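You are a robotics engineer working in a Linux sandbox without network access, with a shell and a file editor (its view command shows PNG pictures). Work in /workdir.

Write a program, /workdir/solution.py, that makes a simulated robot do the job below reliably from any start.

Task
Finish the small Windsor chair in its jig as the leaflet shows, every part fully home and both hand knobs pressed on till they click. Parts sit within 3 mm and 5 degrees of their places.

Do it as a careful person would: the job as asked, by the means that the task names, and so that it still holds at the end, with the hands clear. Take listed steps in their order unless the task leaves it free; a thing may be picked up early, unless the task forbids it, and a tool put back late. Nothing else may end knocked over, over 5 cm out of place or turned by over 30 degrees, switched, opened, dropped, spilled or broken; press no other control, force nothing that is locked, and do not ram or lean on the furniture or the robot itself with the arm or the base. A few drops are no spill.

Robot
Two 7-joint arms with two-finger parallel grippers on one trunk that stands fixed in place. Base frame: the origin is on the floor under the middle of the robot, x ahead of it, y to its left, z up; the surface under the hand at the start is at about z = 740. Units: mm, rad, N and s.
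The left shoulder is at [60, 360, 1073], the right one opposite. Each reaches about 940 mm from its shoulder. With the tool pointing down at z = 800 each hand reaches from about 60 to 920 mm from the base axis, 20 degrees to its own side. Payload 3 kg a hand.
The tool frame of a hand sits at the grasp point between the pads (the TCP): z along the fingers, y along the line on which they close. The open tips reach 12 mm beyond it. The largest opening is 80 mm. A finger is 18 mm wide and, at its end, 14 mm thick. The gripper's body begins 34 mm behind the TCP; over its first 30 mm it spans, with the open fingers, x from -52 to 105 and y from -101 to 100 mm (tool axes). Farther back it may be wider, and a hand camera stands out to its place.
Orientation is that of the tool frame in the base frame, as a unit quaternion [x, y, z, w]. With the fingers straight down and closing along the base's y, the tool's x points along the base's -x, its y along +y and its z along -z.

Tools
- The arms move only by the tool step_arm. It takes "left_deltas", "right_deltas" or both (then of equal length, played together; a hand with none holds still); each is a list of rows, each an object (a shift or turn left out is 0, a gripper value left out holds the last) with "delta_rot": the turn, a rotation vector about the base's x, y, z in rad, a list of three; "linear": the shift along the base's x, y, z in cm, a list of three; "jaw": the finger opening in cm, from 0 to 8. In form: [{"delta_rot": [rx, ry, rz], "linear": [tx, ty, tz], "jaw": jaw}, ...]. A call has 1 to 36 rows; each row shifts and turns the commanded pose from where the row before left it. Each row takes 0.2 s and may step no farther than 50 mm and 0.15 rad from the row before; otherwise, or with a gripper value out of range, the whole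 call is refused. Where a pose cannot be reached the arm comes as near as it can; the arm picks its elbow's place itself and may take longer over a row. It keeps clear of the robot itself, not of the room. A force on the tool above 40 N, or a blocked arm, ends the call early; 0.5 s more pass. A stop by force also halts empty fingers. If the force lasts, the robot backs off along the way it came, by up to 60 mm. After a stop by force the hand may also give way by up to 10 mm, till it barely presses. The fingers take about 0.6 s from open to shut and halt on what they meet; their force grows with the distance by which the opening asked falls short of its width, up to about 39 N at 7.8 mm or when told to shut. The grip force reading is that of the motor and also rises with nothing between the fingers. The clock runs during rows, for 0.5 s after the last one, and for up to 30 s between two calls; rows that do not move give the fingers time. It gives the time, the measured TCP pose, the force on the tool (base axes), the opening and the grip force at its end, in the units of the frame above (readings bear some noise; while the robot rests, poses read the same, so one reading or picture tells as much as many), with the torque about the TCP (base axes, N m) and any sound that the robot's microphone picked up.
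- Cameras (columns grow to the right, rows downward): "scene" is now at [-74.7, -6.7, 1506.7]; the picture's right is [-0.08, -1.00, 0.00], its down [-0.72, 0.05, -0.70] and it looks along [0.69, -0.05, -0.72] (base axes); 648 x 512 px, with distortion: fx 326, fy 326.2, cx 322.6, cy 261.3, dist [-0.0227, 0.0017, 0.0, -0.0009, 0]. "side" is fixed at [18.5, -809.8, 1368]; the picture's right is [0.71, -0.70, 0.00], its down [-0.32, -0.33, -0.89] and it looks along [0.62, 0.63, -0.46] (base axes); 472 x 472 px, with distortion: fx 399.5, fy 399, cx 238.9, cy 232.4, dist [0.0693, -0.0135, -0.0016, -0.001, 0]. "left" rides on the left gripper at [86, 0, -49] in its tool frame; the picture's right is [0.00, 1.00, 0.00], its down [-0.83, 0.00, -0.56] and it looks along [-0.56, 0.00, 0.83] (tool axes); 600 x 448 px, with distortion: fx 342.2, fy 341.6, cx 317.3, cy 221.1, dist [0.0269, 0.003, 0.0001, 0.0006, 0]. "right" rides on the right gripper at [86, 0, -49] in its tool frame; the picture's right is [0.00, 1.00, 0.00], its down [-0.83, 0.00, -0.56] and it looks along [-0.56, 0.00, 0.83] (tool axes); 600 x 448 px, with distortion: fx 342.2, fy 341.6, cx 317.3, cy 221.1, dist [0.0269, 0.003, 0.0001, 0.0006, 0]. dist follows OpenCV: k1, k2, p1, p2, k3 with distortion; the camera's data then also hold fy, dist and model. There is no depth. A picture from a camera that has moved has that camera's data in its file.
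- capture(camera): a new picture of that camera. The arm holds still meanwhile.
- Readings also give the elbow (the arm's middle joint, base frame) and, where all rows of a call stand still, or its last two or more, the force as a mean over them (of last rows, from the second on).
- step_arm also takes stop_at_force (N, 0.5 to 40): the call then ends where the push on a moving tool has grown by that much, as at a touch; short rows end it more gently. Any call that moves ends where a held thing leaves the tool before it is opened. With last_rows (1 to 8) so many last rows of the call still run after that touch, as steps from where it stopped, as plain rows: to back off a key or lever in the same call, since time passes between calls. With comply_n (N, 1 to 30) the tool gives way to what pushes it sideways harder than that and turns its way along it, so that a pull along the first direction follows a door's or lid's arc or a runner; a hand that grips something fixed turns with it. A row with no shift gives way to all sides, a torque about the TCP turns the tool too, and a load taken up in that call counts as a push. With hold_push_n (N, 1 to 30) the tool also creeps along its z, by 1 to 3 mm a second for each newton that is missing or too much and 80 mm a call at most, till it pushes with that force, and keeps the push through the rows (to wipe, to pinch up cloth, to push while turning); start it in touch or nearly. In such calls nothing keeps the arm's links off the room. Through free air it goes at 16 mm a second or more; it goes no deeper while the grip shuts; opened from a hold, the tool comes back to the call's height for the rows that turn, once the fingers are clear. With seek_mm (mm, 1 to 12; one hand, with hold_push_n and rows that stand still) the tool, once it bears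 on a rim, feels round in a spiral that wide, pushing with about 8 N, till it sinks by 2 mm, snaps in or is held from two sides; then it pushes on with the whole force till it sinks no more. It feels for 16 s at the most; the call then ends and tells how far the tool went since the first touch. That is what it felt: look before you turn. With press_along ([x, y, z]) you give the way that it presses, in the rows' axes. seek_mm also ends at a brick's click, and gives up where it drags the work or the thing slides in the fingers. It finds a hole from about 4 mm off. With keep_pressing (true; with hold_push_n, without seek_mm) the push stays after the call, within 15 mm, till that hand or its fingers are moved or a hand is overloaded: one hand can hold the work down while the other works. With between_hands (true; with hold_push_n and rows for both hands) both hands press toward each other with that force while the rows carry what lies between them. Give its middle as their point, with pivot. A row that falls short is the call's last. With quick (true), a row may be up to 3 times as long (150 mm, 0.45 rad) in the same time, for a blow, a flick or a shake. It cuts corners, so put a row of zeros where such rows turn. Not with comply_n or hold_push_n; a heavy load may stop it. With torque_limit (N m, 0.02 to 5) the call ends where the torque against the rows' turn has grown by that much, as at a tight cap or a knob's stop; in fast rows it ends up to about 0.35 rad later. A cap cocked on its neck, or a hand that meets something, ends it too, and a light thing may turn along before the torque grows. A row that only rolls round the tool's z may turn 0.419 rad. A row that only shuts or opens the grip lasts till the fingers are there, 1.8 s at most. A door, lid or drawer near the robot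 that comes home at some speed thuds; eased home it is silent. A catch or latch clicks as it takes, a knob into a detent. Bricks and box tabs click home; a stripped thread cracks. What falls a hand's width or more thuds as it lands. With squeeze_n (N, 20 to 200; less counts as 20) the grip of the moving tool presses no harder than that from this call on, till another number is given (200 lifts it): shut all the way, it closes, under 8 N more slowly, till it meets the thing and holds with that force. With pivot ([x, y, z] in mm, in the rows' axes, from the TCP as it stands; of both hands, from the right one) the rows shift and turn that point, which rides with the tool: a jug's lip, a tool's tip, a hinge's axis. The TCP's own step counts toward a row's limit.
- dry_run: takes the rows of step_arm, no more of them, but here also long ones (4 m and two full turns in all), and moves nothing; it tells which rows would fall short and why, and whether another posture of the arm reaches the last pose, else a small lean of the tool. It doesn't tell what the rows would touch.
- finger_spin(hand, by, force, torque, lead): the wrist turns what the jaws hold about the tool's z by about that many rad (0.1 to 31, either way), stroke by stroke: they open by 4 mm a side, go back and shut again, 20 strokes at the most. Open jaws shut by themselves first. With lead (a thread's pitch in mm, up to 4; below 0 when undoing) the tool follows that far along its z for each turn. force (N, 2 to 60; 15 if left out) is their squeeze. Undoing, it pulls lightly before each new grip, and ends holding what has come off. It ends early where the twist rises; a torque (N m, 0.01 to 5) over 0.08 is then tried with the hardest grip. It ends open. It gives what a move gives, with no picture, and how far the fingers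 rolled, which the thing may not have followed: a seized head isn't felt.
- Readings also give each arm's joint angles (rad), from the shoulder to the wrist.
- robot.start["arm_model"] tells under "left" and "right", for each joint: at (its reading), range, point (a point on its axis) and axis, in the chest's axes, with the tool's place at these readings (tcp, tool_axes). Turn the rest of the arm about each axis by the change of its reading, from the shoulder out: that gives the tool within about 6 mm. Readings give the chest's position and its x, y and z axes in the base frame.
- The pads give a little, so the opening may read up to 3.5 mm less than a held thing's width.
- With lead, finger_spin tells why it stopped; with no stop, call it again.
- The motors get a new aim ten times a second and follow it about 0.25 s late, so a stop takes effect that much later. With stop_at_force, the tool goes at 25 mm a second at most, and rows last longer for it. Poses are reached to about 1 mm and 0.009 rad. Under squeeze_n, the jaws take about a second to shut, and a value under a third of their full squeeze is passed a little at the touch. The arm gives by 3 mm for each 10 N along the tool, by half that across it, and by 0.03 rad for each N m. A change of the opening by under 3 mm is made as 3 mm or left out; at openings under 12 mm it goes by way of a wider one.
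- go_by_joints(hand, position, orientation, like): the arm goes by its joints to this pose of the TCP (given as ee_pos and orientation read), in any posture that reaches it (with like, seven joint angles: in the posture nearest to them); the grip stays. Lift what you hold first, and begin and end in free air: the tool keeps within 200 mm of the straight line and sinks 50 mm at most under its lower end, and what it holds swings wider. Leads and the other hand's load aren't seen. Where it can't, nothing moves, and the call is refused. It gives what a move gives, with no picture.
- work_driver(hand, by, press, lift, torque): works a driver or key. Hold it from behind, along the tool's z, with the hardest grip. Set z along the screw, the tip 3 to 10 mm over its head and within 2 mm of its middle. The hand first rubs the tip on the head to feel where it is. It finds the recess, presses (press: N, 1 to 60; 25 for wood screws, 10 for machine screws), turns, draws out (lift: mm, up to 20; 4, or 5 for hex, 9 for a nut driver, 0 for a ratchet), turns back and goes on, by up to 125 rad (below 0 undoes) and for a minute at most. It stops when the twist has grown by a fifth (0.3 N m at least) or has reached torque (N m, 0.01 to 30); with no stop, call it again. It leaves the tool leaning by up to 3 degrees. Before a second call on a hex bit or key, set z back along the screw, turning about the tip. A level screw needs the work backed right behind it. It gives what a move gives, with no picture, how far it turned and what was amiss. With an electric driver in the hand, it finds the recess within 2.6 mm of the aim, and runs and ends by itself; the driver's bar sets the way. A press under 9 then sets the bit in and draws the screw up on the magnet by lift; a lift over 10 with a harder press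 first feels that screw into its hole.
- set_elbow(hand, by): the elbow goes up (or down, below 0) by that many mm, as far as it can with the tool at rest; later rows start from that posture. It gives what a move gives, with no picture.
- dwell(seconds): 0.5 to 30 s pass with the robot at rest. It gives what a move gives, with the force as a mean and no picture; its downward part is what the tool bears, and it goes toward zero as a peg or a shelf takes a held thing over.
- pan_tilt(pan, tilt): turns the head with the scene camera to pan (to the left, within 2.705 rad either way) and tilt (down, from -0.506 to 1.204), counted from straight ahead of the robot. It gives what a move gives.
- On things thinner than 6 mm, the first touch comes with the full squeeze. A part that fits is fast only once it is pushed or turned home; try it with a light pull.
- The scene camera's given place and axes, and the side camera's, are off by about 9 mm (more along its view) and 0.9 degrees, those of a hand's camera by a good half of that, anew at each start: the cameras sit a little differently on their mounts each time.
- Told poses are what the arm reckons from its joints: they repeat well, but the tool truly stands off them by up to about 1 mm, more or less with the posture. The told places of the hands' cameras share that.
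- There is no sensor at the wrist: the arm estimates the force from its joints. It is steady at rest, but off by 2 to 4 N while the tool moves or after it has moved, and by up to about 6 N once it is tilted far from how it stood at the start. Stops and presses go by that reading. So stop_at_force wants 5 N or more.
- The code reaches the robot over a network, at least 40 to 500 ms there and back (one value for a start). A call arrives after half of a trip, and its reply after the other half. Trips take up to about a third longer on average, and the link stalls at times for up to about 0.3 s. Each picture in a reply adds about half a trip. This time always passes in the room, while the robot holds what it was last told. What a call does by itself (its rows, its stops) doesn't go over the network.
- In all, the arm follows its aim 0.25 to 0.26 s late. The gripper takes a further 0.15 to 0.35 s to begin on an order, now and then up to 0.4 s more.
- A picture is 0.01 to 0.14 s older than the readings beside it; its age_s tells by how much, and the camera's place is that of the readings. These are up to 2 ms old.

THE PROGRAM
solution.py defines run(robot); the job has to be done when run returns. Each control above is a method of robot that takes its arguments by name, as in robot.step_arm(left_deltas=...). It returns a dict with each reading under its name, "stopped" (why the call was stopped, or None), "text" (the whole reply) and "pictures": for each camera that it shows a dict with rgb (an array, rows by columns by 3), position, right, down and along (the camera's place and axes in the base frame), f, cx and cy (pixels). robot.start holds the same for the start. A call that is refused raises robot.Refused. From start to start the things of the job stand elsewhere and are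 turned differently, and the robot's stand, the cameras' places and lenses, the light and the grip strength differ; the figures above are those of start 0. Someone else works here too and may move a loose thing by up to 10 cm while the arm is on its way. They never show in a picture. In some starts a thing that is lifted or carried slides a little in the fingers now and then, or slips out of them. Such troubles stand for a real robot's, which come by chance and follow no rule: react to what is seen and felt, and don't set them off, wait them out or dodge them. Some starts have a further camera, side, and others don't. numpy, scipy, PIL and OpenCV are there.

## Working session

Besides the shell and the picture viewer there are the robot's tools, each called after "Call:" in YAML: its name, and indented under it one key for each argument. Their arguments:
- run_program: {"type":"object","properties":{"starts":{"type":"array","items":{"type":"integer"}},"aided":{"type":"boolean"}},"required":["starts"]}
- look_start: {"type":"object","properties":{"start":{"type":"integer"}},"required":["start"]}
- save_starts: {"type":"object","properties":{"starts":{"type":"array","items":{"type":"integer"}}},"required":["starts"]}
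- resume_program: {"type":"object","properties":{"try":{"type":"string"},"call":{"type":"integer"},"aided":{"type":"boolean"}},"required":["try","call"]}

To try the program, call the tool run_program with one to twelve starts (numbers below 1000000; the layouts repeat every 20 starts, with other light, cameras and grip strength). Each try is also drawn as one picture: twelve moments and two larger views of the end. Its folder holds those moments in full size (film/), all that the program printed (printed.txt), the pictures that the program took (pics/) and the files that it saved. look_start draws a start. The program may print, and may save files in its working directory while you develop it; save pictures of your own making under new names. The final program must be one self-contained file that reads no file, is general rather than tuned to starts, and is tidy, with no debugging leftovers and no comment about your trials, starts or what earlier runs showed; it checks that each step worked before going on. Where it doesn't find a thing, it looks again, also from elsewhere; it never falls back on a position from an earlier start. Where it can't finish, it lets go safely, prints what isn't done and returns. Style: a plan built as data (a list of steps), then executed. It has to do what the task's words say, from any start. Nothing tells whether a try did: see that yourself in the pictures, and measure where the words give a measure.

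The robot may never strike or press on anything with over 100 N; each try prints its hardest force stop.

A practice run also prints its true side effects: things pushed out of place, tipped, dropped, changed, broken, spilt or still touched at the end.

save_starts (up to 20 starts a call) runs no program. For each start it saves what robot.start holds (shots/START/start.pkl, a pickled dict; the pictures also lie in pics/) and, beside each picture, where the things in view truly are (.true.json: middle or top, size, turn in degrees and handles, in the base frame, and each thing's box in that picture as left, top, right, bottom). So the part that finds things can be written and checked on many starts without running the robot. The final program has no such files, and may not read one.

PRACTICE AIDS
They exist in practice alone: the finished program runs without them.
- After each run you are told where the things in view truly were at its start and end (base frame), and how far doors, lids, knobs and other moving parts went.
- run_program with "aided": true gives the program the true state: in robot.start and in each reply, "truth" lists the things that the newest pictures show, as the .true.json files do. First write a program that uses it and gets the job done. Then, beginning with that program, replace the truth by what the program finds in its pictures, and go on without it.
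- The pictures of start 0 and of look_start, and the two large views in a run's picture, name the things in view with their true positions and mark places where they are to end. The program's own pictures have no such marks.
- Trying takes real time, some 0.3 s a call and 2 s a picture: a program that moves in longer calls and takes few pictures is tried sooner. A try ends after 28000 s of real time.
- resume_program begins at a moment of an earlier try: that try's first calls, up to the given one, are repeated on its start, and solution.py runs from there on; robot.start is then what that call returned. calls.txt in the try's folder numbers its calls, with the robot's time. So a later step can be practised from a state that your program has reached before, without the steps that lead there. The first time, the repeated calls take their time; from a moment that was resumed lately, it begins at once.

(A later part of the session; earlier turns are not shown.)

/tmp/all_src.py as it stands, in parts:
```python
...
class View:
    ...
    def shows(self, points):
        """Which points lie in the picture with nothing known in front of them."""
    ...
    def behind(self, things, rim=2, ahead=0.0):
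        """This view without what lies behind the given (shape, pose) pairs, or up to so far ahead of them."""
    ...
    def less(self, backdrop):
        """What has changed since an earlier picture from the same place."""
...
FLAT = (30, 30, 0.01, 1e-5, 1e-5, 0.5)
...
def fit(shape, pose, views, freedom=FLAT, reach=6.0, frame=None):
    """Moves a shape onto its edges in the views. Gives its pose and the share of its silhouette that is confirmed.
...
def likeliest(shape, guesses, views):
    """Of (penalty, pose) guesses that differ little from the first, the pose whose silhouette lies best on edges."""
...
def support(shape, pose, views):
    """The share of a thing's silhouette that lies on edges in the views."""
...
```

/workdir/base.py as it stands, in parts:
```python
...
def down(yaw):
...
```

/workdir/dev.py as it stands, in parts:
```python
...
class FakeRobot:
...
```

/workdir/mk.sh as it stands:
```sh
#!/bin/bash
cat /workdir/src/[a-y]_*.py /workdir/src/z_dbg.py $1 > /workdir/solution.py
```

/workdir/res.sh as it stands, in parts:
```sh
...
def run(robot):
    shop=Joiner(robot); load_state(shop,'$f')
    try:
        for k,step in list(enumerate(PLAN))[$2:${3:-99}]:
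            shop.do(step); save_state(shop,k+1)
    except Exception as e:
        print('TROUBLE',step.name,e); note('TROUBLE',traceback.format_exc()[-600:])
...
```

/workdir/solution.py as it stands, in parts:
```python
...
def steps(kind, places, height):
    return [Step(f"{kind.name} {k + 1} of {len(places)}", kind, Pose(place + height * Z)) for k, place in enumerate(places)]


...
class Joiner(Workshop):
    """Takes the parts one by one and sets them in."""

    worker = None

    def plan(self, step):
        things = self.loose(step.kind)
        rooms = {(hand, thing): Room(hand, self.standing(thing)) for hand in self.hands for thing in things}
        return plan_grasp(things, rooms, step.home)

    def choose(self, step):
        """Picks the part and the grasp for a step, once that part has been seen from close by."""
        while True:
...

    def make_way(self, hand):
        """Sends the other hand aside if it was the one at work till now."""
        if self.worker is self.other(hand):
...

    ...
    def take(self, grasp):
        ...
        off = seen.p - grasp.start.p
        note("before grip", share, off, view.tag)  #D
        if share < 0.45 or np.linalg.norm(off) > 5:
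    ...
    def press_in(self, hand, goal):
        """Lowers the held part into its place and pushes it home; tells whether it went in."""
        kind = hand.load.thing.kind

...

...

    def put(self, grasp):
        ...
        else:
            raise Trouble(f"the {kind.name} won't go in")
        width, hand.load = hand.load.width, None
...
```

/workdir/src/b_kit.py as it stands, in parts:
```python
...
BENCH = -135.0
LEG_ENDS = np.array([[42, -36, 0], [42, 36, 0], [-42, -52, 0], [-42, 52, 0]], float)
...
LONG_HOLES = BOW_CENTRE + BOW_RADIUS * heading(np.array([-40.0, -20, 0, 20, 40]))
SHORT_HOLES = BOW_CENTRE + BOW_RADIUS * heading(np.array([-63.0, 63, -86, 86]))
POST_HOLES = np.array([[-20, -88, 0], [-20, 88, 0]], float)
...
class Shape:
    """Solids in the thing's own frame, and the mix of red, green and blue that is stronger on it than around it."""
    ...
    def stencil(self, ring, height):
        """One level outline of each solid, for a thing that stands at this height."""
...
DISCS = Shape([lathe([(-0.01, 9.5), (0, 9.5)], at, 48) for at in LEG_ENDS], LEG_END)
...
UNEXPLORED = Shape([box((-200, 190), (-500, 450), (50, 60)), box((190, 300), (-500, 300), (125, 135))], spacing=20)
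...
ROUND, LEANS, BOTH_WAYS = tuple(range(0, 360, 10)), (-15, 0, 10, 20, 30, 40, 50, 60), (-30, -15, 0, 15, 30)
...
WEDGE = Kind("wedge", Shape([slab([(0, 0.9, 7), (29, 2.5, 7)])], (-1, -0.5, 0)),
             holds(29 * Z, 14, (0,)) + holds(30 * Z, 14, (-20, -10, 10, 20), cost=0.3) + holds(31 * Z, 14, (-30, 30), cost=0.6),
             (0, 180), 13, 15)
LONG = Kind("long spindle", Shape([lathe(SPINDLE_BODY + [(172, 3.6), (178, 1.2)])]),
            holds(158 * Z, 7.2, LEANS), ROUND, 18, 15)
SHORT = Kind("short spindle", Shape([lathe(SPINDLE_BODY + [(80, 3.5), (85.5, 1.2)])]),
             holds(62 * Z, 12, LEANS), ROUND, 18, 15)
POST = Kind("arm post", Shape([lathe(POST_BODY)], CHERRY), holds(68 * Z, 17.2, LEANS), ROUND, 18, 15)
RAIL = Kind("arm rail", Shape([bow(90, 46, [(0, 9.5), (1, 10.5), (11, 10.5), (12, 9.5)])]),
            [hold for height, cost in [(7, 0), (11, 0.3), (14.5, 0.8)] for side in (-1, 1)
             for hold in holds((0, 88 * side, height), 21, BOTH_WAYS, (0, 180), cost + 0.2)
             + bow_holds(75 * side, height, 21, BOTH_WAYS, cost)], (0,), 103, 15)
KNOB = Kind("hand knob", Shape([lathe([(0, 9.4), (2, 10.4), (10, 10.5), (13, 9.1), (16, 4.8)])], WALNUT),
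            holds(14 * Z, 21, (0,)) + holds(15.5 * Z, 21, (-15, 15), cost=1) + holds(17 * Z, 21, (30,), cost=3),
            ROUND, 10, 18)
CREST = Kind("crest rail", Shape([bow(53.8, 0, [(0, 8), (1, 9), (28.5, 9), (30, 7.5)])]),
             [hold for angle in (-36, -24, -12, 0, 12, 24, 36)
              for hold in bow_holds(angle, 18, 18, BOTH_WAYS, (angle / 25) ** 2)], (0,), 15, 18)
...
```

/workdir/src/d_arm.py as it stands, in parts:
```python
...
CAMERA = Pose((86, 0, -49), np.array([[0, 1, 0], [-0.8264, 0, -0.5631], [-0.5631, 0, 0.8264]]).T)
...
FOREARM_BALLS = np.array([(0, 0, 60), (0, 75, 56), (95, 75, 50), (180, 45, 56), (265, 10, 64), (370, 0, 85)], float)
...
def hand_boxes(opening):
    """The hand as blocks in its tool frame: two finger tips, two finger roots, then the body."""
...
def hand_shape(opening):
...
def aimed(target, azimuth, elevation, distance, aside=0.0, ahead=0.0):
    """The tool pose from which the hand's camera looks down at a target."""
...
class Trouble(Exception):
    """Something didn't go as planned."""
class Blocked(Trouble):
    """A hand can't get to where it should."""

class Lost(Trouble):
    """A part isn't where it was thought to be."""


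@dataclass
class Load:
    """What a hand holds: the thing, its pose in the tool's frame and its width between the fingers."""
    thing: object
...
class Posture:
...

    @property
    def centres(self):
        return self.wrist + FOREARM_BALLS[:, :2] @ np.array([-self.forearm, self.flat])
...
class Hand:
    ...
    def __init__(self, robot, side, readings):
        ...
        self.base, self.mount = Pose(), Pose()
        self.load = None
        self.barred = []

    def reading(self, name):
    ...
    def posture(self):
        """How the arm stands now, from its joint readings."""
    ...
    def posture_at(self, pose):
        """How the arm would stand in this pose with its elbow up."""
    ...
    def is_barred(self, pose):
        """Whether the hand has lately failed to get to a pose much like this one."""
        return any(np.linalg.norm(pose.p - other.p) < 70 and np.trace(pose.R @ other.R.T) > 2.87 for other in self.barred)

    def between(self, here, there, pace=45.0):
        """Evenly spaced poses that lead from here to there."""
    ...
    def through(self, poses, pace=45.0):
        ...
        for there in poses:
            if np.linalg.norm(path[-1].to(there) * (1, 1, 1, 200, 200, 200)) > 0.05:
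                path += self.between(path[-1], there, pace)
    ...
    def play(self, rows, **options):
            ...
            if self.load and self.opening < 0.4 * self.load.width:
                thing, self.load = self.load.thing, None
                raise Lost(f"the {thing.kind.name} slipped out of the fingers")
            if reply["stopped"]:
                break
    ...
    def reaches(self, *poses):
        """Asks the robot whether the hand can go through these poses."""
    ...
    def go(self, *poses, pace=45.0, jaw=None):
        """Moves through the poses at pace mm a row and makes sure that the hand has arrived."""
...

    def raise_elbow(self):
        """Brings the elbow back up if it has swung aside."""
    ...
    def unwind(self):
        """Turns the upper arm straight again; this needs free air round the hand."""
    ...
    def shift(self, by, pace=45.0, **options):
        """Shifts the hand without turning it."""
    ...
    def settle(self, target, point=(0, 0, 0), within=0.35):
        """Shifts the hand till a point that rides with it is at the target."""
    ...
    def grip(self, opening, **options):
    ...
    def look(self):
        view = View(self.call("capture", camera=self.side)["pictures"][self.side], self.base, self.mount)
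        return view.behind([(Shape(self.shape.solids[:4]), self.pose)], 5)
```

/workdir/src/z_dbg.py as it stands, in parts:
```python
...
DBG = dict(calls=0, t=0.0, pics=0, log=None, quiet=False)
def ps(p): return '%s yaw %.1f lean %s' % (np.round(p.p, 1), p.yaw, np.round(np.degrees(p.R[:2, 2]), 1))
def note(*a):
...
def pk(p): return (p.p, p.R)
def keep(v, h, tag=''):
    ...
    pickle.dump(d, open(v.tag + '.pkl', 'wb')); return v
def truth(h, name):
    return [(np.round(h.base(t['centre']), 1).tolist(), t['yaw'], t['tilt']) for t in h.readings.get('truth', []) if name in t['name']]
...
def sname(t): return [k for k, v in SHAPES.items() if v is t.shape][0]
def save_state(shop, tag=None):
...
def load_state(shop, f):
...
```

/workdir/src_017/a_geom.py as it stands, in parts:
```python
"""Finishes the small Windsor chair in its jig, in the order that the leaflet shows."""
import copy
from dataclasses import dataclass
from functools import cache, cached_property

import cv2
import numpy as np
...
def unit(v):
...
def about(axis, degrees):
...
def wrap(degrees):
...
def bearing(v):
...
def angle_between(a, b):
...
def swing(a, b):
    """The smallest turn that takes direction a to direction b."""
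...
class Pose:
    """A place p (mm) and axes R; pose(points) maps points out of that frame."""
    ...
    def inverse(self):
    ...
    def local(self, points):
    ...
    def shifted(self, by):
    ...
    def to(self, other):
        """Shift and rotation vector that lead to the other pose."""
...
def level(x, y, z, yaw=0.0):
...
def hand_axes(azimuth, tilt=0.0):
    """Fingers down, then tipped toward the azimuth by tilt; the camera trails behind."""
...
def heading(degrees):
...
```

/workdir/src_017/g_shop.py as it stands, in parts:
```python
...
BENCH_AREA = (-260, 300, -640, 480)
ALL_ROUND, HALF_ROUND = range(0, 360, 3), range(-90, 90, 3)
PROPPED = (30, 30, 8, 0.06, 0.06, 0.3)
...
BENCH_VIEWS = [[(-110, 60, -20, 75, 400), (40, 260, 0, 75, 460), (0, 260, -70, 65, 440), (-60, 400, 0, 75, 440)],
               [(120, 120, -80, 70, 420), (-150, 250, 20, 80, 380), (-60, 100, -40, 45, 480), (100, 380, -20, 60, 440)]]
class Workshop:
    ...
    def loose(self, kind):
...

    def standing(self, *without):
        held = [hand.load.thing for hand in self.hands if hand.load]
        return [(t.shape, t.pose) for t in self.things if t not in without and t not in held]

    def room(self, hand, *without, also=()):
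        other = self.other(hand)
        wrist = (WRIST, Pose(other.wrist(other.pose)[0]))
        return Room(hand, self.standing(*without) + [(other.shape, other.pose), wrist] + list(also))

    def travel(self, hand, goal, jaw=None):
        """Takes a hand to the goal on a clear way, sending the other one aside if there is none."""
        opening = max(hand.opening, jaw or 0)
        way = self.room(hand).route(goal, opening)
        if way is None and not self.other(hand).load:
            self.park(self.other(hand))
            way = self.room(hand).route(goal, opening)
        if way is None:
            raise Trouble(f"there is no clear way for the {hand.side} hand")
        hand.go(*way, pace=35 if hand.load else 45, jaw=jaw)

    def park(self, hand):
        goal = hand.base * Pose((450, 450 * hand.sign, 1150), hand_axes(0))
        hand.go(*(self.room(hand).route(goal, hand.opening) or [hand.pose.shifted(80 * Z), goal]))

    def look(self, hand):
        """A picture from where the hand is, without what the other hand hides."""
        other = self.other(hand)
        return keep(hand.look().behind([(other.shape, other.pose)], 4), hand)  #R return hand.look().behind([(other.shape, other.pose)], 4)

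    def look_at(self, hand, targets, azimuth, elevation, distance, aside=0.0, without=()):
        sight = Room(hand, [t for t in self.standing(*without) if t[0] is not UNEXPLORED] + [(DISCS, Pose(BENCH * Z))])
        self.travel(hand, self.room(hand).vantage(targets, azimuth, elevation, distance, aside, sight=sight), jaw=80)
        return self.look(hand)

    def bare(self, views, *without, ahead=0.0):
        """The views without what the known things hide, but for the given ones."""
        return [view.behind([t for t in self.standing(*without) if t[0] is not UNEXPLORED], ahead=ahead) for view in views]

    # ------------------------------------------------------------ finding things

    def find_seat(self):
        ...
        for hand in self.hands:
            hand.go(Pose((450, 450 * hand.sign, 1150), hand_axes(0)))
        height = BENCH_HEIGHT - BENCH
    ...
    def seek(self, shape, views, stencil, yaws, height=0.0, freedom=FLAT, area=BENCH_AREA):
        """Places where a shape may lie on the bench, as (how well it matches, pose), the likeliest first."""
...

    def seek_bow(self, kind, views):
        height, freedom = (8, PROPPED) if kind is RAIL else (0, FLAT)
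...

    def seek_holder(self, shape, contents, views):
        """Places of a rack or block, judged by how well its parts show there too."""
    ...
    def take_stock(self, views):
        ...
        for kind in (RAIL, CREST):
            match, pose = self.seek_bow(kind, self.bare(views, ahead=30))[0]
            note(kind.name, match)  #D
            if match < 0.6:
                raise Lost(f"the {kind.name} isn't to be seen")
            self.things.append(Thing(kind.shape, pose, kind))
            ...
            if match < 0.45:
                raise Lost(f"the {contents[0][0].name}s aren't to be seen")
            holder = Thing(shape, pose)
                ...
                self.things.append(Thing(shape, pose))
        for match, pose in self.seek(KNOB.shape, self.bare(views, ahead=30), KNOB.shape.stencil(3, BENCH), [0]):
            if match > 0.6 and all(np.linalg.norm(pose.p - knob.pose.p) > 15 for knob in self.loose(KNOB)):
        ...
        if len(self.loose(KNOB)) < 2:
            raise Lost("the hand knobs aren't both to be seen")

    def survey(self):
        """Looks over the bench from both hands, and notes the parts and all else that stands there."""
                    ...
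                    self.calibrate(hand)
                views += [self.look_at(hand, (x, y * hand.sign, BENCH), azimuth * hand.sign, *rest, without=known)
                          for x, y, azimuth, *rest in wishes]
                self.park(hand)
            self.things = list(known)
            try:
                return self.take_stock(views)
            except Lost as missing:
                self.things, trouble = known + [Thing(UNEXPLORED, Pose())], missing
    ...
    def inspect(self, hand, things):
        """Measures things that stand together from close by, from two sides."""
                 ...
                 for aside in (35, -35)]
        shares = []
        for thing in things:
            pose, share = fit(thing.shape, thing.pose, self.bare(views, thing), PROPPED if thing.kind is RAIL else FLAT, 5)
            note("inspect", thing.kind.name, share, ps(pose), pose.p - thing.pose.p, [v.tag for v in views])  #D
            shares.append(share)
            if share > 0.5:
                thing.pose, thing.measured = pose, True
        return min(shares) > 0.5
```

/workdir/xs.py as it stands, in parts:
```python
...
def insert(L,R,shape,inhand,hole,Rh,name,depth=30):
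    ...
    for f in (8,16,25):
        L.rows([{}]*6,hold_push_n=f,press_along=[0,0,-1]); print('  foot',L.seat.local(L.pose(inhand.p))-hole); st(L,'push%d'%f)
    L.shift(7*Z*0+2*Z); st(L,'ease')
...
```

```bash
cd /workdir && python3 - <<'E'
p='src/a_geom.py'; s=open(p).read()
s=s.replace("import copy\n","import copy\nimport heapq\n").replace("from functools import cache, cached_property\n","from functools import cache, cached_property\nfrom itertools import islice, product\n")
s=s.replace('''    @property
    def yaw(self):''','''    def near(self, other, mm):
        """Whether the other pose is within so many mm, a turn counting as at 200 mm from its axis."""
        return np.linalg.norm(self.to(other) * (1, 1, 1, 200, 200, 200)) < mm

    @property
    def yaw(self):''')
open(p,'w').write(s)
p='src/d_arm.py'; s=open(p).read()
s=s.replace("if np.linalg.norm(path[-1].to(there) * (1, 1, 1, 200, 200, 200)) > 0.05:","if not path[-1].near(there, 0.05):")
s=s.replace("return any(np.linalg.norm(pose.p - other.p) < 70 and np.trace(pose.R @ other.R.T) > 2.87 for other in self.barred)","return any(pose.near(other, 80) for other in self.barred)")
s=s.replace('''                thing, self.load = self.load.thing, None
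                raise Lost(f"the {thing.kind.name} slipped out of the fingers")''','''                thing, self.load = self.load.thing, None
                thing.pose, thing.holder = Pose(self.pose.p), None
                raise Lost(thing, "slipped out of the fingers")''')
s=s.replace('''class Lost(Trouble):
    """A part isn't where it was thought to be."""
''','''class Lost(Trouble):
    """A part isn't where it was thought to be."""

    def __init__(self, thing, how="isn't where it was"):
        super().__init__(f"the {thing.kind.name} {how}")
        thing.lost, thing.measured = True, False
''')
open(p,'w').write(s)
E
cat > src/f_plan.py <<'E'


# ---------------------------------------------------------------- planning

ROOMY = 25.0


@dataclass(eq=False)
class Thing:
    """Something on the bench. Parts have a kind, and a holder while they belong in the rack or the block."""
    shape: Shape
    pose: Pose
    kind: Kind = None
    holder: object = None
    home: bool = False
    measured: bool = False
    lost: bool = False


@dataclass
class Grasp:
    """How a hand takes a thing and sets it in: the thing's pose at both ends, as turned for this hold."""
    hand: Hand
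    thing: Thing
    hold: Hold
    start: Pose
    goal: Pose


def ranked(options, extra):
    """Yields (cost, item) pairs from the best on, with extra(item) added to each cost; infinite ones are left out."""
    heap = [(cost, k, False, item) for k, (cost, item) in enumerate(options) if cost < np.inf]
    heapq.heapify(heap)
    while heap:
        cost, k, complete, item = heapq.heappop(heap)
        if complete:
            yield cost, item
        elif (cost := cost + extra(item)) < np.inf:
            heapq.heappush(heap, (cost, k, True, item))


def cheapest(options, extra):
    return next(ranked(options, extra), (np.inf, None))


def effort(hand, poses):
    strain = max(hand.strain(pose) for pose in poses)
    return 3 * strain ** 2 if strain < 1 and not any(map(hand.is_barred, poses)) else np.inf


def crowding(gap):
    return (max(0, 20 - gap) / 8) ** 2 if gap > 5 else np.inf


class Room:
    """The space round a hand, given by points on all that it must keep clear of."""

    def __init__(self, hand, things):
        self.hand = hand
        self.points = np.concatenate([pose(shape.points) for shape, pose in things])
        self.tree = cKDTree(self.points)

    def gap(self, pose, opening):
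        """How far the hand and forearm stay from everything; the fingers need less room, so their gap counts more."""
        boxes = hand_boxes(opening)
        middles, halves = boxes.mean(2), np.diff(boxes)[..., 0] / 2
        lowest = pose(middles)[:, 2] - halves @ np.abs(pose.R[2])
        q = pose.local(self.points[self.points[:, 2] > lowest.min() - 2 * ROOMY]).astype(np.float32)
        q = q[(np.abs(q - (28, 0, -140)) < (81 + ROOMY, 104 + ROOMY, 155 + ROOMY)).all(1)]
        outside = np.maximum(np.abs(q[:, None] - middles) - halves, 0)
        gaps = np.minimum(np.sqrt((outside ** 2).sum(2).min(0, initial=1e4)), lowest - BENCH + 4)
        arm = self.tree.query(self.hand.posture_at(pose).centres, distance_upper_bound=130)[0] - FOREARM_BALLS[:, 2]
        return min(2.5 * gaps[:4].min(), gaps[4:].min(), arm.min() - 10)

    def loaded_gap(self, pose, opening):
        gap, load = self.gap(pose, opening), self.hand.load
        if load:
            points = (pose * load.pose)(load.thing.shape.points[::3])
            gap = min(gap, self.tree.query(points, distance_upper_bound=2 * ROOMY)[0].min(), points[:, 2].min() - BENCH)
        return gap

    def blocked(self, eye, targets):
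        """The share of the lines of sight that pass close by something."""
        lines = [target + unit(eye - target) * np.arange(25, np.linalg.norm(eye - target), 5)[:, None] for target in targets]
        return np.mean([self.tree.query(line, distance_upper_bound=9)[0].min() < 9 for line in lines])

    def route(self, goal, opening):
        """A short way to the goal that keeps its distance: up, across (perhaps round the front) and down."""
        hand, here = self.hand, self.hand.pose
        ends = [(end.p, 0.8 * self.loaded_gap(end, opening) - 1) for end in (here, goal)]
        strain = max(1.0, hand.strain(here) + 0.1)

        def fault(way):
            worst = 0
            for pose in hand.through(way, 20)[1:]:
                wanted = min([ROOMY] + [gap + 0.25 * np.linalg.norm((pose.p - end)[:2]) for end, gap in ends])
                gap = self.loaded_gap(pose, opening)
                if gap < min(0.5 * wanted, wanted - 4):
                    return np.inf
                worst = max(worst, 150 * (wanted - gap), 2000 * (hand.strain(pose) - strain))
            return worst

        options = []
        for height in np.arange(min(here.p[2], goal.p[2]), 430, 30):
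            first, last = (end.shifted(max(0, height - end.p[2]) * Z) for end in (here, goal))
            across = hand.between(first, last)
            for detour in (0 * X, -80 * X, 80 * hand.sign * Y - 80 * X, 160 * hand.sign * Y - 80 * X):
                way = [first, across[(len(across) - 1) // 2].shifted(detour), last, goal]
                options.append((np.linalg.norm(np.diff([here.p] + [w.p for w in way], axis=0), axis=1).sum(), way))
        return next((way for _, way in islice(ranked(options, fault), 5) if hand.reaches(*way)), None)

    def vantage(self, targets, azimuth, elevation, distance, aside, sight):
        """A pose from which the hand sees the targets past all that is in sight, as near to the wish as can be."""
        targets = np.reshape(targets, (-1, 3))
        options = [((a / 35) ** 2 + ((e - elevation) / 15) ** 2 + 6 * (d - 1), (azimuth + a, e, d * distance))
                   for a in range(-170, 180, 10) for e in elevation + np.arange(-50, 51, 10) if 12 < e < 92
                   for d in (1, 1.15, 1.3, 1.6, 2)]

        def trouble(option):
            pose = aimed(targets.mean(0), *option, aside)
            cost = effort(self.hand, [pose])
            if cost == np.inf or self.gap(pose, 80) < ROOMY:
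                return np.inf
            return cost + 5 * sight.blocked(pose(CAMERA.p), targets)

        option = cheapest(options, trouble)[1]
        if option is None:
            raise Blocked(f"the {self.hand.side} hand finds no place to look from")
        return aimed(targets.mean(0), *option, aside)


def rise(kind, pose, hold):
    """How far a hand must go up from its hold till the fingers are well over the part."""
    return max(40, pose(kind.shape.points)[:, 2].max() - (pose * hold.tool).p[2] + 35)


def best_spin(room, kind, pose, hold, stroke):
    """The cost and the pose of a part, turned so that the hand has most room to come down on it with this hold."""
    hand, heights = room.hand, np.arange(0, stroke + rise(kind, pose, hold) + 1, 20)

    def crowded(spun):
        worst = 0
        for height in heights:
            if worst < np.inf:
                worst = max(worst, crowding(room.gap((spun * hold.tool).shifted(height * Z), hold.width + 12)))
        return worst

    options = []
    for spun in (pose * level(0, 0, 0, spin) for spin in kind.spins):
        tool = spun * hold.tool
        if abs(tool.R[2, 1]) < 0.15 and tool.R[2, 2] < -0.4:
            twist = wrap(hand.azimuth(tool) - bearing(tool.p - hand.shoulder))
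            options.append((effort(hand, [tool, tool.shifted(heights[-1] * Z)]) + (twist / 120) ** 2, spun))
    return cheapest(options, crowded)


def plan_grasp(rooms, home):
    """The best way to take a part to its home; rooms holds a room for each (hand, part) that may be used."""
    ends, found = {}, {}

    def both_ends(option):
        hand, thing, hold = option
        if (hand, hold) not in ends:
            ends[hand, hold] = best_spin(rooms[hand, thing], thing.kind, home, hold, thing.kind.stroke)
        placing, goal = ends[hand, hold]
        if goal is None:
            return np.inf
        taking, start = best_spin(rooms[hand, thing], thing.kind, thing.pose, hold, 0)
        found[option] = Grasp(hand, thing, hold, start, goal)
        return placing + taking

    options = [(hold.cost + np.linalg.norm(thing.pose.p - home.p) / 1000 + 0.5 * (hand.sign * thing.pose.p[1] < 0),
                (hand, thing, hold)) for hand, thing in rooms for hold in thing.kind.holds]
    cost, option = cheapest(options, both_ends)
    if option is None:
        raise Blocked("neither hand can take the part to its place")
    found[option].cost = cost  #D
    return found[option]
E
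python3 - <<'E'
p='/workdir/src/g_shop.py'; s=open(p).read()
a=s.index('    def standing('); b=s.index('    def bare(')
s=s[:a]+'''    def standing(self, *without):
        held = [hand.load.thing for hand in self.hands if hand.load]
        return [(t.shape, t.pose) for t in self.things if not (t.lost or t in without or t in held)]

    def room(self, hand, also=()):
        other = self.other(hand)
        carried = [(other.load.thing.shape, other.pose * other.load.pose)] if other.load else []
        return Room(hand, self.standing() + [(other.shape, other.pose)] + other.posture.balls + carried + list(also))

    # ------------------------------------------------------------ getting about

    def travel(self, hand, goal, jaw=None, insist=True):
        """Takes a hand to the goal on a clear way; if it insists, the other one is sent aside where there is none."""
        if hand.winding > 1.3 and not hand.load:
            self.park(hand)
        opening = max(hand.opening, jaw or 0)
        way = self.room(hand).route(goal, opening)
        if way is None and insist:
            self.park(self.other(hand))
            way = self.room(hand).route(goal, opening)
        try:
            if way is None:
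                raise Blocked(f"there is no clear way for the {hand.side} hand")
            hand.follow(way, jaw)
        except Blocked as e:  #R         except Blocked:
            note("  barred", hand.side, e, goal.p)  #D
            hand.barred.append(goal)
            raise

    def park(self, hand):
        goal = hand.base * hand.rest
        if not hand.pose.near(goal, 10):
            way = self.room(hand).route(goal, hand.opening)
            if way is None:
                note("  no way to park", hand.side)  #D
                way = [hand.pose.shifted(max(0, 300 - hand.pose.p[2]) * Z), goal]
            hand.follow(way)
        if hand.winding > 0.6:
            hand.unwind()

    def visit(self, hand, wish, sight, also=(), insist=True):
        """Takes a hand to a vantage, or to the next best if it can't get there."""
        for tries_left in range(4, -1, -1):
            pose = self.room(hand, also).vantage(*wish, sight)
            try:
                return hand.pose.near(pose, 5) or self.travel(hand, pose, 80, insist)
            except Blocked:
                if not tries_left:
                    raise

    def look(self, hand):
        """A picture from where the hand is, without what the other hand hides."""
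        other = self.other(hand)
        return keep(hand.look().behind([(other.shape, other.pose)], 4), hand)  #R         return hand.look().behind([(other.shape, other.pose)], 4)

    def look_at(self, hand, targets, azimuth, elevation, distance, aside=0.0, without=()):
        sight = Room(hand, [t for t in self.standing(*without) if t[0] is not UNEXPLORED] + [(DISCS, Pose(BENCH * Z))])
        self.visit(hand, (targets, azimuth, elevation, distance, aside), sight)
        return self.look(hand)

    def look_round(self, hand, wishes):
        views = [self.look_at(hand, (x, y * hand.sign, BENCH), azimuth * hand.sign, *rest, without=self.things)
                 for x, y, azimuth, *rest in wishes]
        self.park(hand)
        return views

'''+s[b:]
s=s.replace("hand.go(Pose((450, 450 * hand.sign, 1150), hand_axes(0)))","hand.go(hand.rest)")
a=s.index('    def seek_bow('); b=s.index('    def seek_holder(')
s=s[:a]+'''    def seek_part(self, kind, views, area=BENCH_AREA):
        height, freedom = (8, PROPPED) if kind is RAIL else (0, FLAT)
        return self.seek(kind.shape, views, kind.shape.stencil(3, BENCH + height), [0] if kind is KNOB else ALL_ROUND,
                         height, freedom, area)

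'''+s[b:]
s=s.replace("self.seek_bow(kind,","self.seek_part(kind,").replace("self.seek(KNOB.shape, self.bare(views, ahead=30), KNOB.shape.stencil(3, BENCH), [0])","self.seek_part(KNOB, self.bare(views, ahead=30))")
s=s.replace('raise Lost(f"the {kind.name} isn\'t to be seen")','raise Trouble(f"the {kind.name} isn\'t to be seen")').replace('raise Lost(f"the {contents','raise Trouble(f"the {contents').replace('raise Lost("the hand knobs','raise Trouble("the hand knobs').replace("except Lost as missing","except Trouble as missing")
s=s.replace('''                views += [self.look_at(hand, (x, y * hand.sign, BENCH), azimuth * hand.sign, *rest, without=known)
                          for x, y, azimuth, *rest in wishes]
                self.park(hand)
''','''                views += self.look_round(hand, wishes)
''')
s=s.replace('''        return min(shares) > 0.5
''','').replace("        shares = []\n","").replace("            shares.append(share)\n","")
s+='''
    def lookouts(self, thing):
        """Yields ever more views, with the area that they cover: first round a thing's last place, then the whole bench."""
        x, y, _ = thing.pose(thing.shape.points).mean(0)
        hand = self.hands[int(y < 0)]
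        self.park(self.other(hand))
        ahead = bearing((x, y, 0) - hand.shoulder)
        views = [self.look_at(hand, (x, y, BENCH), ahead + aside, 70, 400) for aside in (35, -35)]
        x, y, _ = thing.pose.p
        yield views, (x - 180, x + 180, y - 180, y + 180)
        self.park(hand)
        for wishes in BENCH_VIEWS:
            for hand in self.hands:
                views += self.look_round(hand, wishes)
            yield views, BENCH_AREA

    def refind(self, thing):
        """Finds a part that isn't where it was, and with it the holder in which it stands."""
        group = [t for t in self.things if t.holder is thing.holder] if thing.holder else []
        for views, area in self.lookouts(thing):
            if thing.holder:
                holder = thing.holder
                contents = [(t.kind, holder.pose.inverse() * t.pose) for t in group]
                match, pose = self.seek_holder(holder.shape, contents, self.bare(views, holder, *group, ahead=30))[0]
                if match > 0.45:
                    holder.pose, thing.lost = pose, False
                    for t, (_, spot) in zip(group, contents):
                        t.pose, t.measured = pose * spot, False
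                    return
            else:
                match, pose = self.seek_part(thing.kind, self.bare(views), area)[0]
                if match > 0.6:
                    thing.pose, thing.lost = pose, False
                    return
        raise Trouble(f"the {thing.kind.name} isn't to be seen anywhere")
'''
open(p,'w').write(s)
p='/workdir/src/d_arm.py'; s=open(p).read()
s=s.replace("        self.load = None\n        self.barred = []\n","        self.rest = Pose((450, 450 * self.sign, 1150), hand_axes(0))\n        self.load = None\n        self.barred = []\n")
s=s.replace('''    def raise_elbow(self):''','''    def follow(self, way, jaw=None):
        """Goes along a way, putting the elbow right before and after its last stretch."""
        pace = 35 if self.load else 45
        self.go(*way[:-1], pace=pace, jaw=jaw)
        self.raise_elbow()
        if not way[-1].near(way[-2], 0.05):
            self.go(way[-1], pace=pace)
            self.raise_elbow()

    def raise_elbow(self):''')
open(p,'w').write(s)
E
cat > src/h_job.py <<'E'


# ---------------------------------------------------------------- the job

HOVER = 26.0
FIRMEST = 28
DOWN = {"press_along": [0, 0, -1]}
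# Tries at a hole, as (mm beside it along the hand's heading, whether to feel round for it).
TRIES = [(0, False), (0, True), (2.5, True), (-2.5, True)]


@dataclass
class Step:
    name: str
    kind: Kind
    home: Pose


def steps(kind, places, height):
    return [Step(kind.name + f" {k + 1} of {len(places)}" * (len(places) > 0), kind, Pose(place + height * Z))
            for k, place in enumerate(places)]


PLAN = (steps(WEDGE, LEG_ENDS, -12) + steps(LONG, LONG_HOLES, -18) + steps(SHORT, SHORT_HOLES, -18)
        + steps(POST, POST_HOLES, -18) + steps(RAIL, [0 * Z], 56) + steps(KNOB, POST_HOLES, 69)
        + steps(CREST, [0 * Z], 145))


def in_fingers(kind, tool, expected, views):
    """Where a held part is, given that it may have slid down or tipped between the pads, and how well that shows."""
    frame = Pose(tool.p, about(Z, bearing(tool.R[:, 1]) - 90))
    inside = frame.inverse() * expected
    guesses = [(0.04 * (drop > 1) + 0.003 * abs(drop) + 0.002 * ahead ** 2 + 0.004 * tip ** 2,
                frame * Pose((ahead, 0, -drop), about(Y, tip)) * inside)
               for drop, ahead, tip in product([0, -1, -2, -4, *range(1, 25)], (0, -1, 1, -2, 2, -3, 3, -4, 4),
                                               (0, -0.7, 0.7, -1.5, 1.5, -2.5, 2.5, -4, 4))]
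    spin = 1e-5 if kind.spins is ROUND else 0.03
    guess = likeliest(kind.shape, guesses, views)
    return fit(kind.shape.plain, guess, views, (2, 1.5, 1.5, 0.02, 0.02, spin), 4, frame)


class Joiner(Workshop):
    """Takes the parts one by one and sets them in."""

    worker = backdrop = None

    # ------------------------------------------------------------ taking a part

    def choose(self, step):
        """Picks the part and the grasp for a step, once that part has been seen from close by."""
        for thing in self.loose(step.kind):
            if thing.lost:
                self.refind(thing)
        while True:
            grasp = plan_grasp({(hand, thing): Room(hand, self.standing(thing))
                                for hand in self.hands for thing in self.loose(step.kind)}, step.home)
            thing = grasp.thing
            self.make_way(grasp.hand)
            if thing.measured:
                return grasp
            self.inspect(grasp.hand, [t for t in self.things if t.holder is thing.holder] if thing.holder else [thing])
            if not thing.measured:
                raise Lost(thing)

    def make_way(self, hand):
        """Sends the other hand aside if it was the one at work till now."""
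        if self.worker is self.other(hand):
            self.park(self.worker)
        self.worker = hand

    def still_there(self, grasp):
        """Looks at the part under the fingers; gives how far it stands from where it was measured."""
        view = self.look(grasp.hand)
        seen, share = fit(grasp.thing.shape, grasp.start, self.bare([view], grasp.thing), (3, 3, 1, 0.003, 0.003, 0.01), 8)
        off = seen.p - grasp.start.p
        note("before grip", share, off, view.tag)  #D
        return off if share > 0.45 and np.linalg.norm(off) < 5 else None

    def come_down(self, grasp, tool):
        """Brings the open fingers down round the part and shuts them; tells what went wrong, if anything."""
        hand, thing, hold = grasp.hand, grasp.thing, grasp.hold
        over = tool.p + (grasp.start(thing.shape.points)[:, 2].max() - tool.p[2] + 18) * Z
        hand.shift(over - hand.pose.p)
        hand.settle(over, within=0.6)
        if hand.shift(tool.p - hand.pose.p, 5, stop_at_force=8)["stopped"] and hand.pose.p[2] > tool.p[2] + 3:
            return "can't be got between the fingers"
        if not thing.holder and self.still_there(grasp) is None:
            return "isn't where it was"
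        hand.grip(0)
        st(hand, "gripped")  #D
        if not hold.width - 4 < hand.opening < hold.width + 2:
            hand.grip(hold.width + 14)
            return "wasn't gripped"

    def take(self, grasp):
        hand, thing, hold = grasp.hand, grasp.thing, grasp.hold
        above = (grasp.start * hold.tool).shifted(rise(thing.kind, grasp.start, hold) * Z)
        self.travel(hand, above, jaw=hold.width + 14)
        self.backdrop = self.look(self.other(hand)) if self.post_watcher(grasp) else None
        off = self.still_there(grasp)
        if off is None:
            raise Lost(thing)
        across = hand.pose.R[:, 1]
        grasp.start = grasp.start.shifted(across * (off @ across))
        tool = grasp.start * hold.tool
        self.clear_way(hand, tool)
        if mishap := self.come_down(grasp, tool):
            hand.shift((above.p[2] - hand.pose.p[2]) * Z, 20)
            raise Lost(thing, mishap)
        pose = hand.pose.inverse() * grasp.start
        hand.load = Load(thing, pose.shifted(-Y * pose(hold.tool.p)[1]), hand.opening)
        hand.shift(40 * Z, 10)
        st(hand, "lifted")  #D

    def clear_way(self, hand, goal):
        """Makes sure that the arm can go straight to a goal close by."""
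        if not hand.reaches(goal):
            self.park(self.other(hand))
            if not hand.reaches(goal):
                hand.barred.append(goal)
                raise Blocked(f"the {hand.side} hand can't reach down there")

    # ------------------------------------------------------------ watching it

    def post_watcher(self, grasp):
        """Puts the other hand where it sees the part, over its place, from the side; tells whether it got there."""
        hand, watcher, kind = grasp.hand, self.other(grasp.hand), grasp.thing.kind
        hover = grasp.goal.shifted((kind.stroke + HOVER) * Z)
        tool = grasp.goal * grasp.hold.tool
        working = [shape for pose in (tool.shifted(height * Z) for height in np.linspace(0, kind.stroke + 70, 3))
                   for shape in [(hand_shape(45), pose)] + hand.posture_at(pose).balls]
        points = hover(kind.shape.points)
        targets = [points.mean(0) + share * np.ptp(points[:, 2]) * Z for share in (-0.45, -0.2, 0.1)]
        sight = Room(watcher, self.standing(grasp.thing) + [(hand_shape(round(grasp.hold.width)), hover * grasp.hold.tool)])
        facing = bearing(points.mean(0) - watcher.shoulder) - 45 * watcher.sign
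        azimuth = min((hand.azimuth(tool) + aside for aside in (90, -90)), key=lambda a: abs(wrap(a - facing)))
        try:
            self.visit(watcher, (targets, azimuth, 22, 290, 0), sight, working, insist=False)
        except Blocked:
            return False
        return True

    def watcher_posted(self, hand):
        return self.backdrop and self.other(hand).pose.near(self.backdrop.hand, 1)

    def anchor(self, view, hidden_by):
        """Sets a view's camera right by the leg ends, where it shows them."""
        seat, share = fit(DISCS, Pose(), [view.behind(hidden_by, 4).behind([(t.shape, t.pose) for t in self.things if t.home])],
                          (1, 1, 0.01, 1e-5, 1e-5, 1e-5), 3, Pose(0 * Z, view.pose.R))
        note("  anchor", share, seat.p, view.tag)  #D
        if share > 0.6 and np.linalg.norm(seat.p) < 2.5:
            view.pose = seat.inverse() * view.pose

    def watch(self, hand, thing):
        """Pictures of a thing on or over the chair from both hands, and of what has changed for the watching one."""
        views = [self.look(h) for h in (hand, self.other(hand))]
        for view in views:
            self.anchor(view, [(thing.shape, hand.pose * hand.load.pose if hand.load else thing.pose)])
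        views = self.bare(views, thing)
        return views + [views[1].less(self.backdrop)] if self.watcher_posted(hand) else views

    def line_up(self, hand, hover):
        """Measures how the held part sits in the fingers and brings it exactly over its place."""
        thing = hand.load.thing
        for _ in range(4):
            views, expected = self.watch(hand, thing), hand.pose * hand.load.pose
            pose, share = in_fingers(thing.kind, hand.pose, expected, views)
            case("hand", thing, hand, expected, views, self.backdrop, pose)  #D
            note("in hand", share, ps(pose), "moved", expected.to(pose) * (1, 1, 1, 57, 57, 57), [round(support(thing.shape, pose, [v]), 2) for v in views])  #D
            if share < 0.35:
                raise Trouble(f"the {thing.kind.name} can't be made out in the fingers")
            hand.load.pose = hand.pose.inverse() * pose
            if thing.kind.spins is ROUND:
                hover = Pose(hover.p, swing(pose.R[:, 2], Z) @ pose.R)
            off = pose.to(hover)
            if np.linalg.norm(off[3:]) > 0.008:
                hand.go(hover * hand.load.pose.inverse(), pace=15)
            hand.settle(hover.p, hand.load.pose.p)
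            if np.linalg.norm(off[:2]) < 3 and abs(off[2]) < 5 and np.linalg.norm(off[3:]) < 0.04:
                return

    # ------------------------------------------------------------ setting it in

    def press_in(self, hand, goal, feel):
        """Lowers the held part into its place and pushes it home; tells whether it went in."""
        kind = hand.load.thing.kind

        def proud():
            return (hand.pose * hand.load.pose).p[2] - goal.p[2]

        def push(force, **options):
            rows = 6 if options else min(36, 6 + int(max(0, proud()) / 2.5))
            reply = hand.play([{}] * rows, hold_push_n=force, **DOWN, **options)
            note("pushed", force, options, proud(), hand.force, hand.opening)  #D
            return reply["text"]

        self.clear_way(hand, hand.pose.shifted(-(proud() + 2) * Z))
        replies = hand.shift(-(proud() + 2) * Z, 3, stop_at_force=10)["text"]
        note("lowered", proud(), hand.force)  #D
        replies += push(kind.push)
        if feel and proud() > kind.stroke - 7:
            replies += push(kind.push, seek_mm=4)
        if kind is KNOB:
            return "heard" in replies or "heard" in push(FIRMEST) or abs(proud()) < 1.5
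        if 2.5 < proud() < kind.stroke - 7:
            push(FIRMEST)
        return proud() < kind.stroke - 7

    def let_go(self, grasp, pose):
        hand, thing = grasp.hand, grasp.thing
        width, hand.load, thing.pose = hand.load.width, None, pose
        hand.grip(width + 10)
        hand.shift(rise(thing.kind, pose, grasp.hold) * Z, 20)

    def put(self, grasp):
        hand, kind = grasp.hand, grasp.thing.kind
        hover = grasp.goal.shifted((kind.stroke + HOVER) * Z)
        self.travel(hand, hover * hand.load.pose.inverse())
        for aside, feel in TRIES:
            if not self.watcher_posted(hand):
                self.post_watcher(grasp)
            self.line_up(hand, hover.shifted(aside * heading(hand.azimuth(hand.pose))))
            if self.press_in(hand, grasp.goal, feel):
                grasp.thing.holder = None
                return self.let_go(grasp, grasp.goal)
            hand.shift((hover.p[2] - (hand.pose * hand.load.pose).p[2]) * Z, 10)
        raise Trouble(f"the {kind.name} won't go in")

    def put_back(self, grasp):
        """Returns the held part to where it was taken from."""
        hand = grasp.hand
        self.travel(hand, (grasp.start * hand.load.pose.inverse()).shifted(40 * Z))
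        hand.settle(grasp.start.p + 40 * Z, hand.load.pose.p)
        hand.shift(-42 * Z, 3, stop_at_force=10)
        if grasp.thing.holder and (hand.pose * hand.load.pose).p[2] > grasp.start.p[2] + 6:
            hand.play([{}] * 6, hold_push_n=8, seek_mm=4, **DOWN)
        self.let_go(grasp, grasp.start)
        grasp.thing.measured = False

    def see_home(self, grasp):
        """Checks in pictures that the part is home, and pushes it on if it stands proud."""
        hand, thing, kind = grasp.hand, grasp.thing, grasp.thing.kind
        for _ in range(3):
            views = self.watch(hand, thing)
            guess = likeliest(kind.shape, [(0.02 * (h > 1), grasp.goal.shifted((x, y, h))) for h, x, y
                                           in product(range(int(min(kind.stroke, 20))), (0, -1, 1), (0, -1, 1))], views)
            pose, share = fit(kind.shape.plain, guess, views, (1.5, 1.5, 1.5, 0.01, 0.01, 0.01), 4)
            proud = pose.p[2] - grasp.goal.p[2]
            case("set", thing, hand, grasp.goal, views, self.backdrop, pose)  #D
            note("set", share, ps(pose), "off", pose.p - grasp.goal.p, [round(support(thing.shape, pose, [v]), 2) for v in views])  #D
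            if share < 0.4:
                raise Lost(thing, "isn't in its place")
            if proud < 2:
                thing.home = True
                return
            tool = (grasp.goal * grasp.hold.tool).shifted(proud * Z)
            hand.shift((tool.p[2] - hand.pose.p[2]) * Z, 5, stop_at_force=8)
            hand.grip(0)
            hand.load = Load(thing, grasp.hold.tool.inverse(), hand.opening)
            hand.play([{}] * 12, hold_push_n=FIRMEST, **DOWN)
            self.let_go(grasp, grasp.goal)
        raise Trouble(f"the {kind.name} won't go fully home")

    def do(self, step):
        """Carries out one step, beginning it anew when something goes wrong."""
        for hand in self.hands:
            hand.barred.clear()
        for tries_left in range(5, -1, -1):
            grasp = None
            try:
                grasp = self.choose(step)
                tool = grasp.hold.tool  #D
                note("==", step.name, grasp.hand.side, "cost", grasp.cost, "tilt", round(angle_between(tool.R[:, 2], -Z)), tool.p, "az",  #D
                     round(grasp.hand.azimuth(grasp.start * tool)), round(grasp.hand.azimuth(grasp.goal * tool)))  #D
                self.take(grasp)
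                self.put(grasp)
                return self.see_home(grasp)
            except Trouble as trouble:
                print(f"{step.name}: {trouble}")
                note("RETRY", step.name, trouble)  #D
                if "slipped" in str(trouble): raise  #D
                if grasp and grasp.hand.load:
                    self.put_back(grasp)
                if not tries_left:
                    raise
E
python3 - <<'E'
p='/workdir/src/d_arm.py'; s=open(p).read()
s=s.replace('''        return view.behind([(Shape(self.shape.solids[:4]), self.pose)], 5)''','''        view.hand = self.pose
        return view.behind([(Shape(self.shape.solids[:4]), self.pose)], 5)''')
open(p,'w').write(s)
p='/workdir/src/z_dbg.py'; s=open(p).read()
s=s.replace("def truth(h","""def case(what, thing, hand, expected, views, backdrop, pose):
    pickle.dump(dict(what=what, kind=sname(thing), tool=pk(hand.pose), expected=pk(expected), pose=pk(pose), backdrop=backdrop.tag if len(views) > 2 else None,
                     views=[(v.tag, pk(v.pose), cv2.imencode('.png', np.minimum(v.depth, 65000).astype(np.uint16))[1]) for v in views[:2]]), open('case%03d.pkl' % DBG['calls'], 'wb'))
def truth(h""")
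open(p,'w').write(s)
E
cat > x6.py <<'E'
import traceback
def run(robot):
    shop=DBG['shop']=Joiner(robot); step=None
    try:
        shop.survey(); save_state(shop,0)
        for k,step in enumerate(PLAN):
            shop.do(step); save_state(shop,k+1)
        for h in (shop.worker,shop.other(shop.worker)): shop.park(h)
        print('DONE')
    except Exception as e:
        print('TROUBLE',step and step.name,e); note('TROUBLE',traceback.format_exc()[-900:]); save_state(shop,99)
E
sed -i "s/shop=Joiner(robot); load_state/shop=DBG['shop']=Joiner(robot); load_state/" res.sh
cat > t.py <<'E'
from dev import *
for st in range(100,112):
    sh=Joiner(FakeRobot()); load_state(sh,f'runs/017_start{st}/state057.pkl'); out=[]; t=time.time()
    for step in PLAN:
        try:
            g=plan_grasp({(h,th):Room(h,sh.standing(th)) for h in sh.hands for th in sh.loose(step.kind)},step.home)
        except Trouble: out.append('FAIL'); continue
        out.append('%s%.1f'%(g.hand.side[0],g.cost)); g.thing.pose=g.goal; g.thing.home=True
    print(st,' '.join(out),round(time.time()-t))
E
python3 t.py
```

```text
100 r2.6 l1.6 l1.7 l1.6 l0.9 l2.2 l0.9 l0.5 l0.4 l3.3 l2.0 l0.9 l0.3 l0.5 l0.3 r3.4 r1.0 r1.4 r2.8 14
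101 r2.8 r2.8 r2.9 l3.3 l0.4 l0.6 l0.5 l0.5 l0.4 l2.5 l2.5 l0.9 l0.3 l0.4 l0.3 r3.6 l0.9 l1.5 r5.2 13
102 l1.7 l1.7 l1.8 l1.9 l0.5 l0.8 l0.5 l0.3 l0.3 l2.2 l2.2 l1.0 l1.2 l0.4 l0.3 r3.3 r1.1 r2.6 l2.6 16
103 r2.6 r3.8 l4.0 l3.9 l0.4 l0.5 l0.4 l0.4 l0.4 l2.5 l3.0 l1.1 l0.3 l0.4 l0.3 r4.4 r1.0 l3.1 r1.1 12
104 r2.2 r2.3 r2.3 l1.7 r1.2 r3.5 l3.0 l1.3 l0.8 r3.4 l1.6 r2.9 l0.3 r0.9 l0.3 r4.2 r0.7 r1.1 r2.9 12
105 r2.3 r2.3 r3.2 r2.4 l0.4 l0.5 l0.4 l0.4 l0.4 l2.8 l2.7 l1.0 l0.3 l0.4 l0.3 r2.6 l1.9 l4.0 r1.9 15
106 r2.3 r2.3 r2.4 l1.7 r0.8 r2.8 r2.5 l1.3 l0.8 r6.4 l1.9 r2.6 l0.3 r0.9 l0.3 r4.5 r0.7 r1.0 r1.8 11
107 l1.7 l1.7 l1.8 l1.7 l0.5 l0.7 l0.5 l0.4 l0.3 l2.0 l2.2 l0.9 l0.3 l0.4 l0.3 l4.5 r1.7 r2.7 l4.9 12
108 r2.5 r2.5 r2.6 r2.7 l0.4 l0.7 l0.6 l0.5 l0.4 l2.4 l2.5 l0.9 l0.3 l0.5 l0.9 r3.5 r0.8 l1.4 l8.2 13
109 l2.5 l2.5 l2.6 l2.5 l0.5 l0.8 l0.6 l0.5 l0.4 l2.4 l2.5 l1.0 l0.3 l0.4 l0.3 r0.6 l1.4 l6.6 r1.3 14
110 r2.7 r2.7 r2.7 r2.7 l0.5 l0.6 l0.5 l0.5 l0.4 l2.5 l2.5 l1.0 l0.3 l0.4 l0.3 r3.5 l2.3 r2.7 r1.5 15
111 r2.3 l1.7 l1.8 l1.7 l0.8 l2.0 l0.9 l0.6 l0.4 l3.6 l2.4 l1.1 l1.2 l0.4 l0.3 r3.3 r0.7 r1.2 r1.3 14
```

```bash
cd /workdir && ./mk.sh x6.py && python3 -c "import ast;ast.parse(open('solution.py').read())" && python3 -m pyflakes solution.py 2>/dev/null | head
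```

```text
(no output)
```

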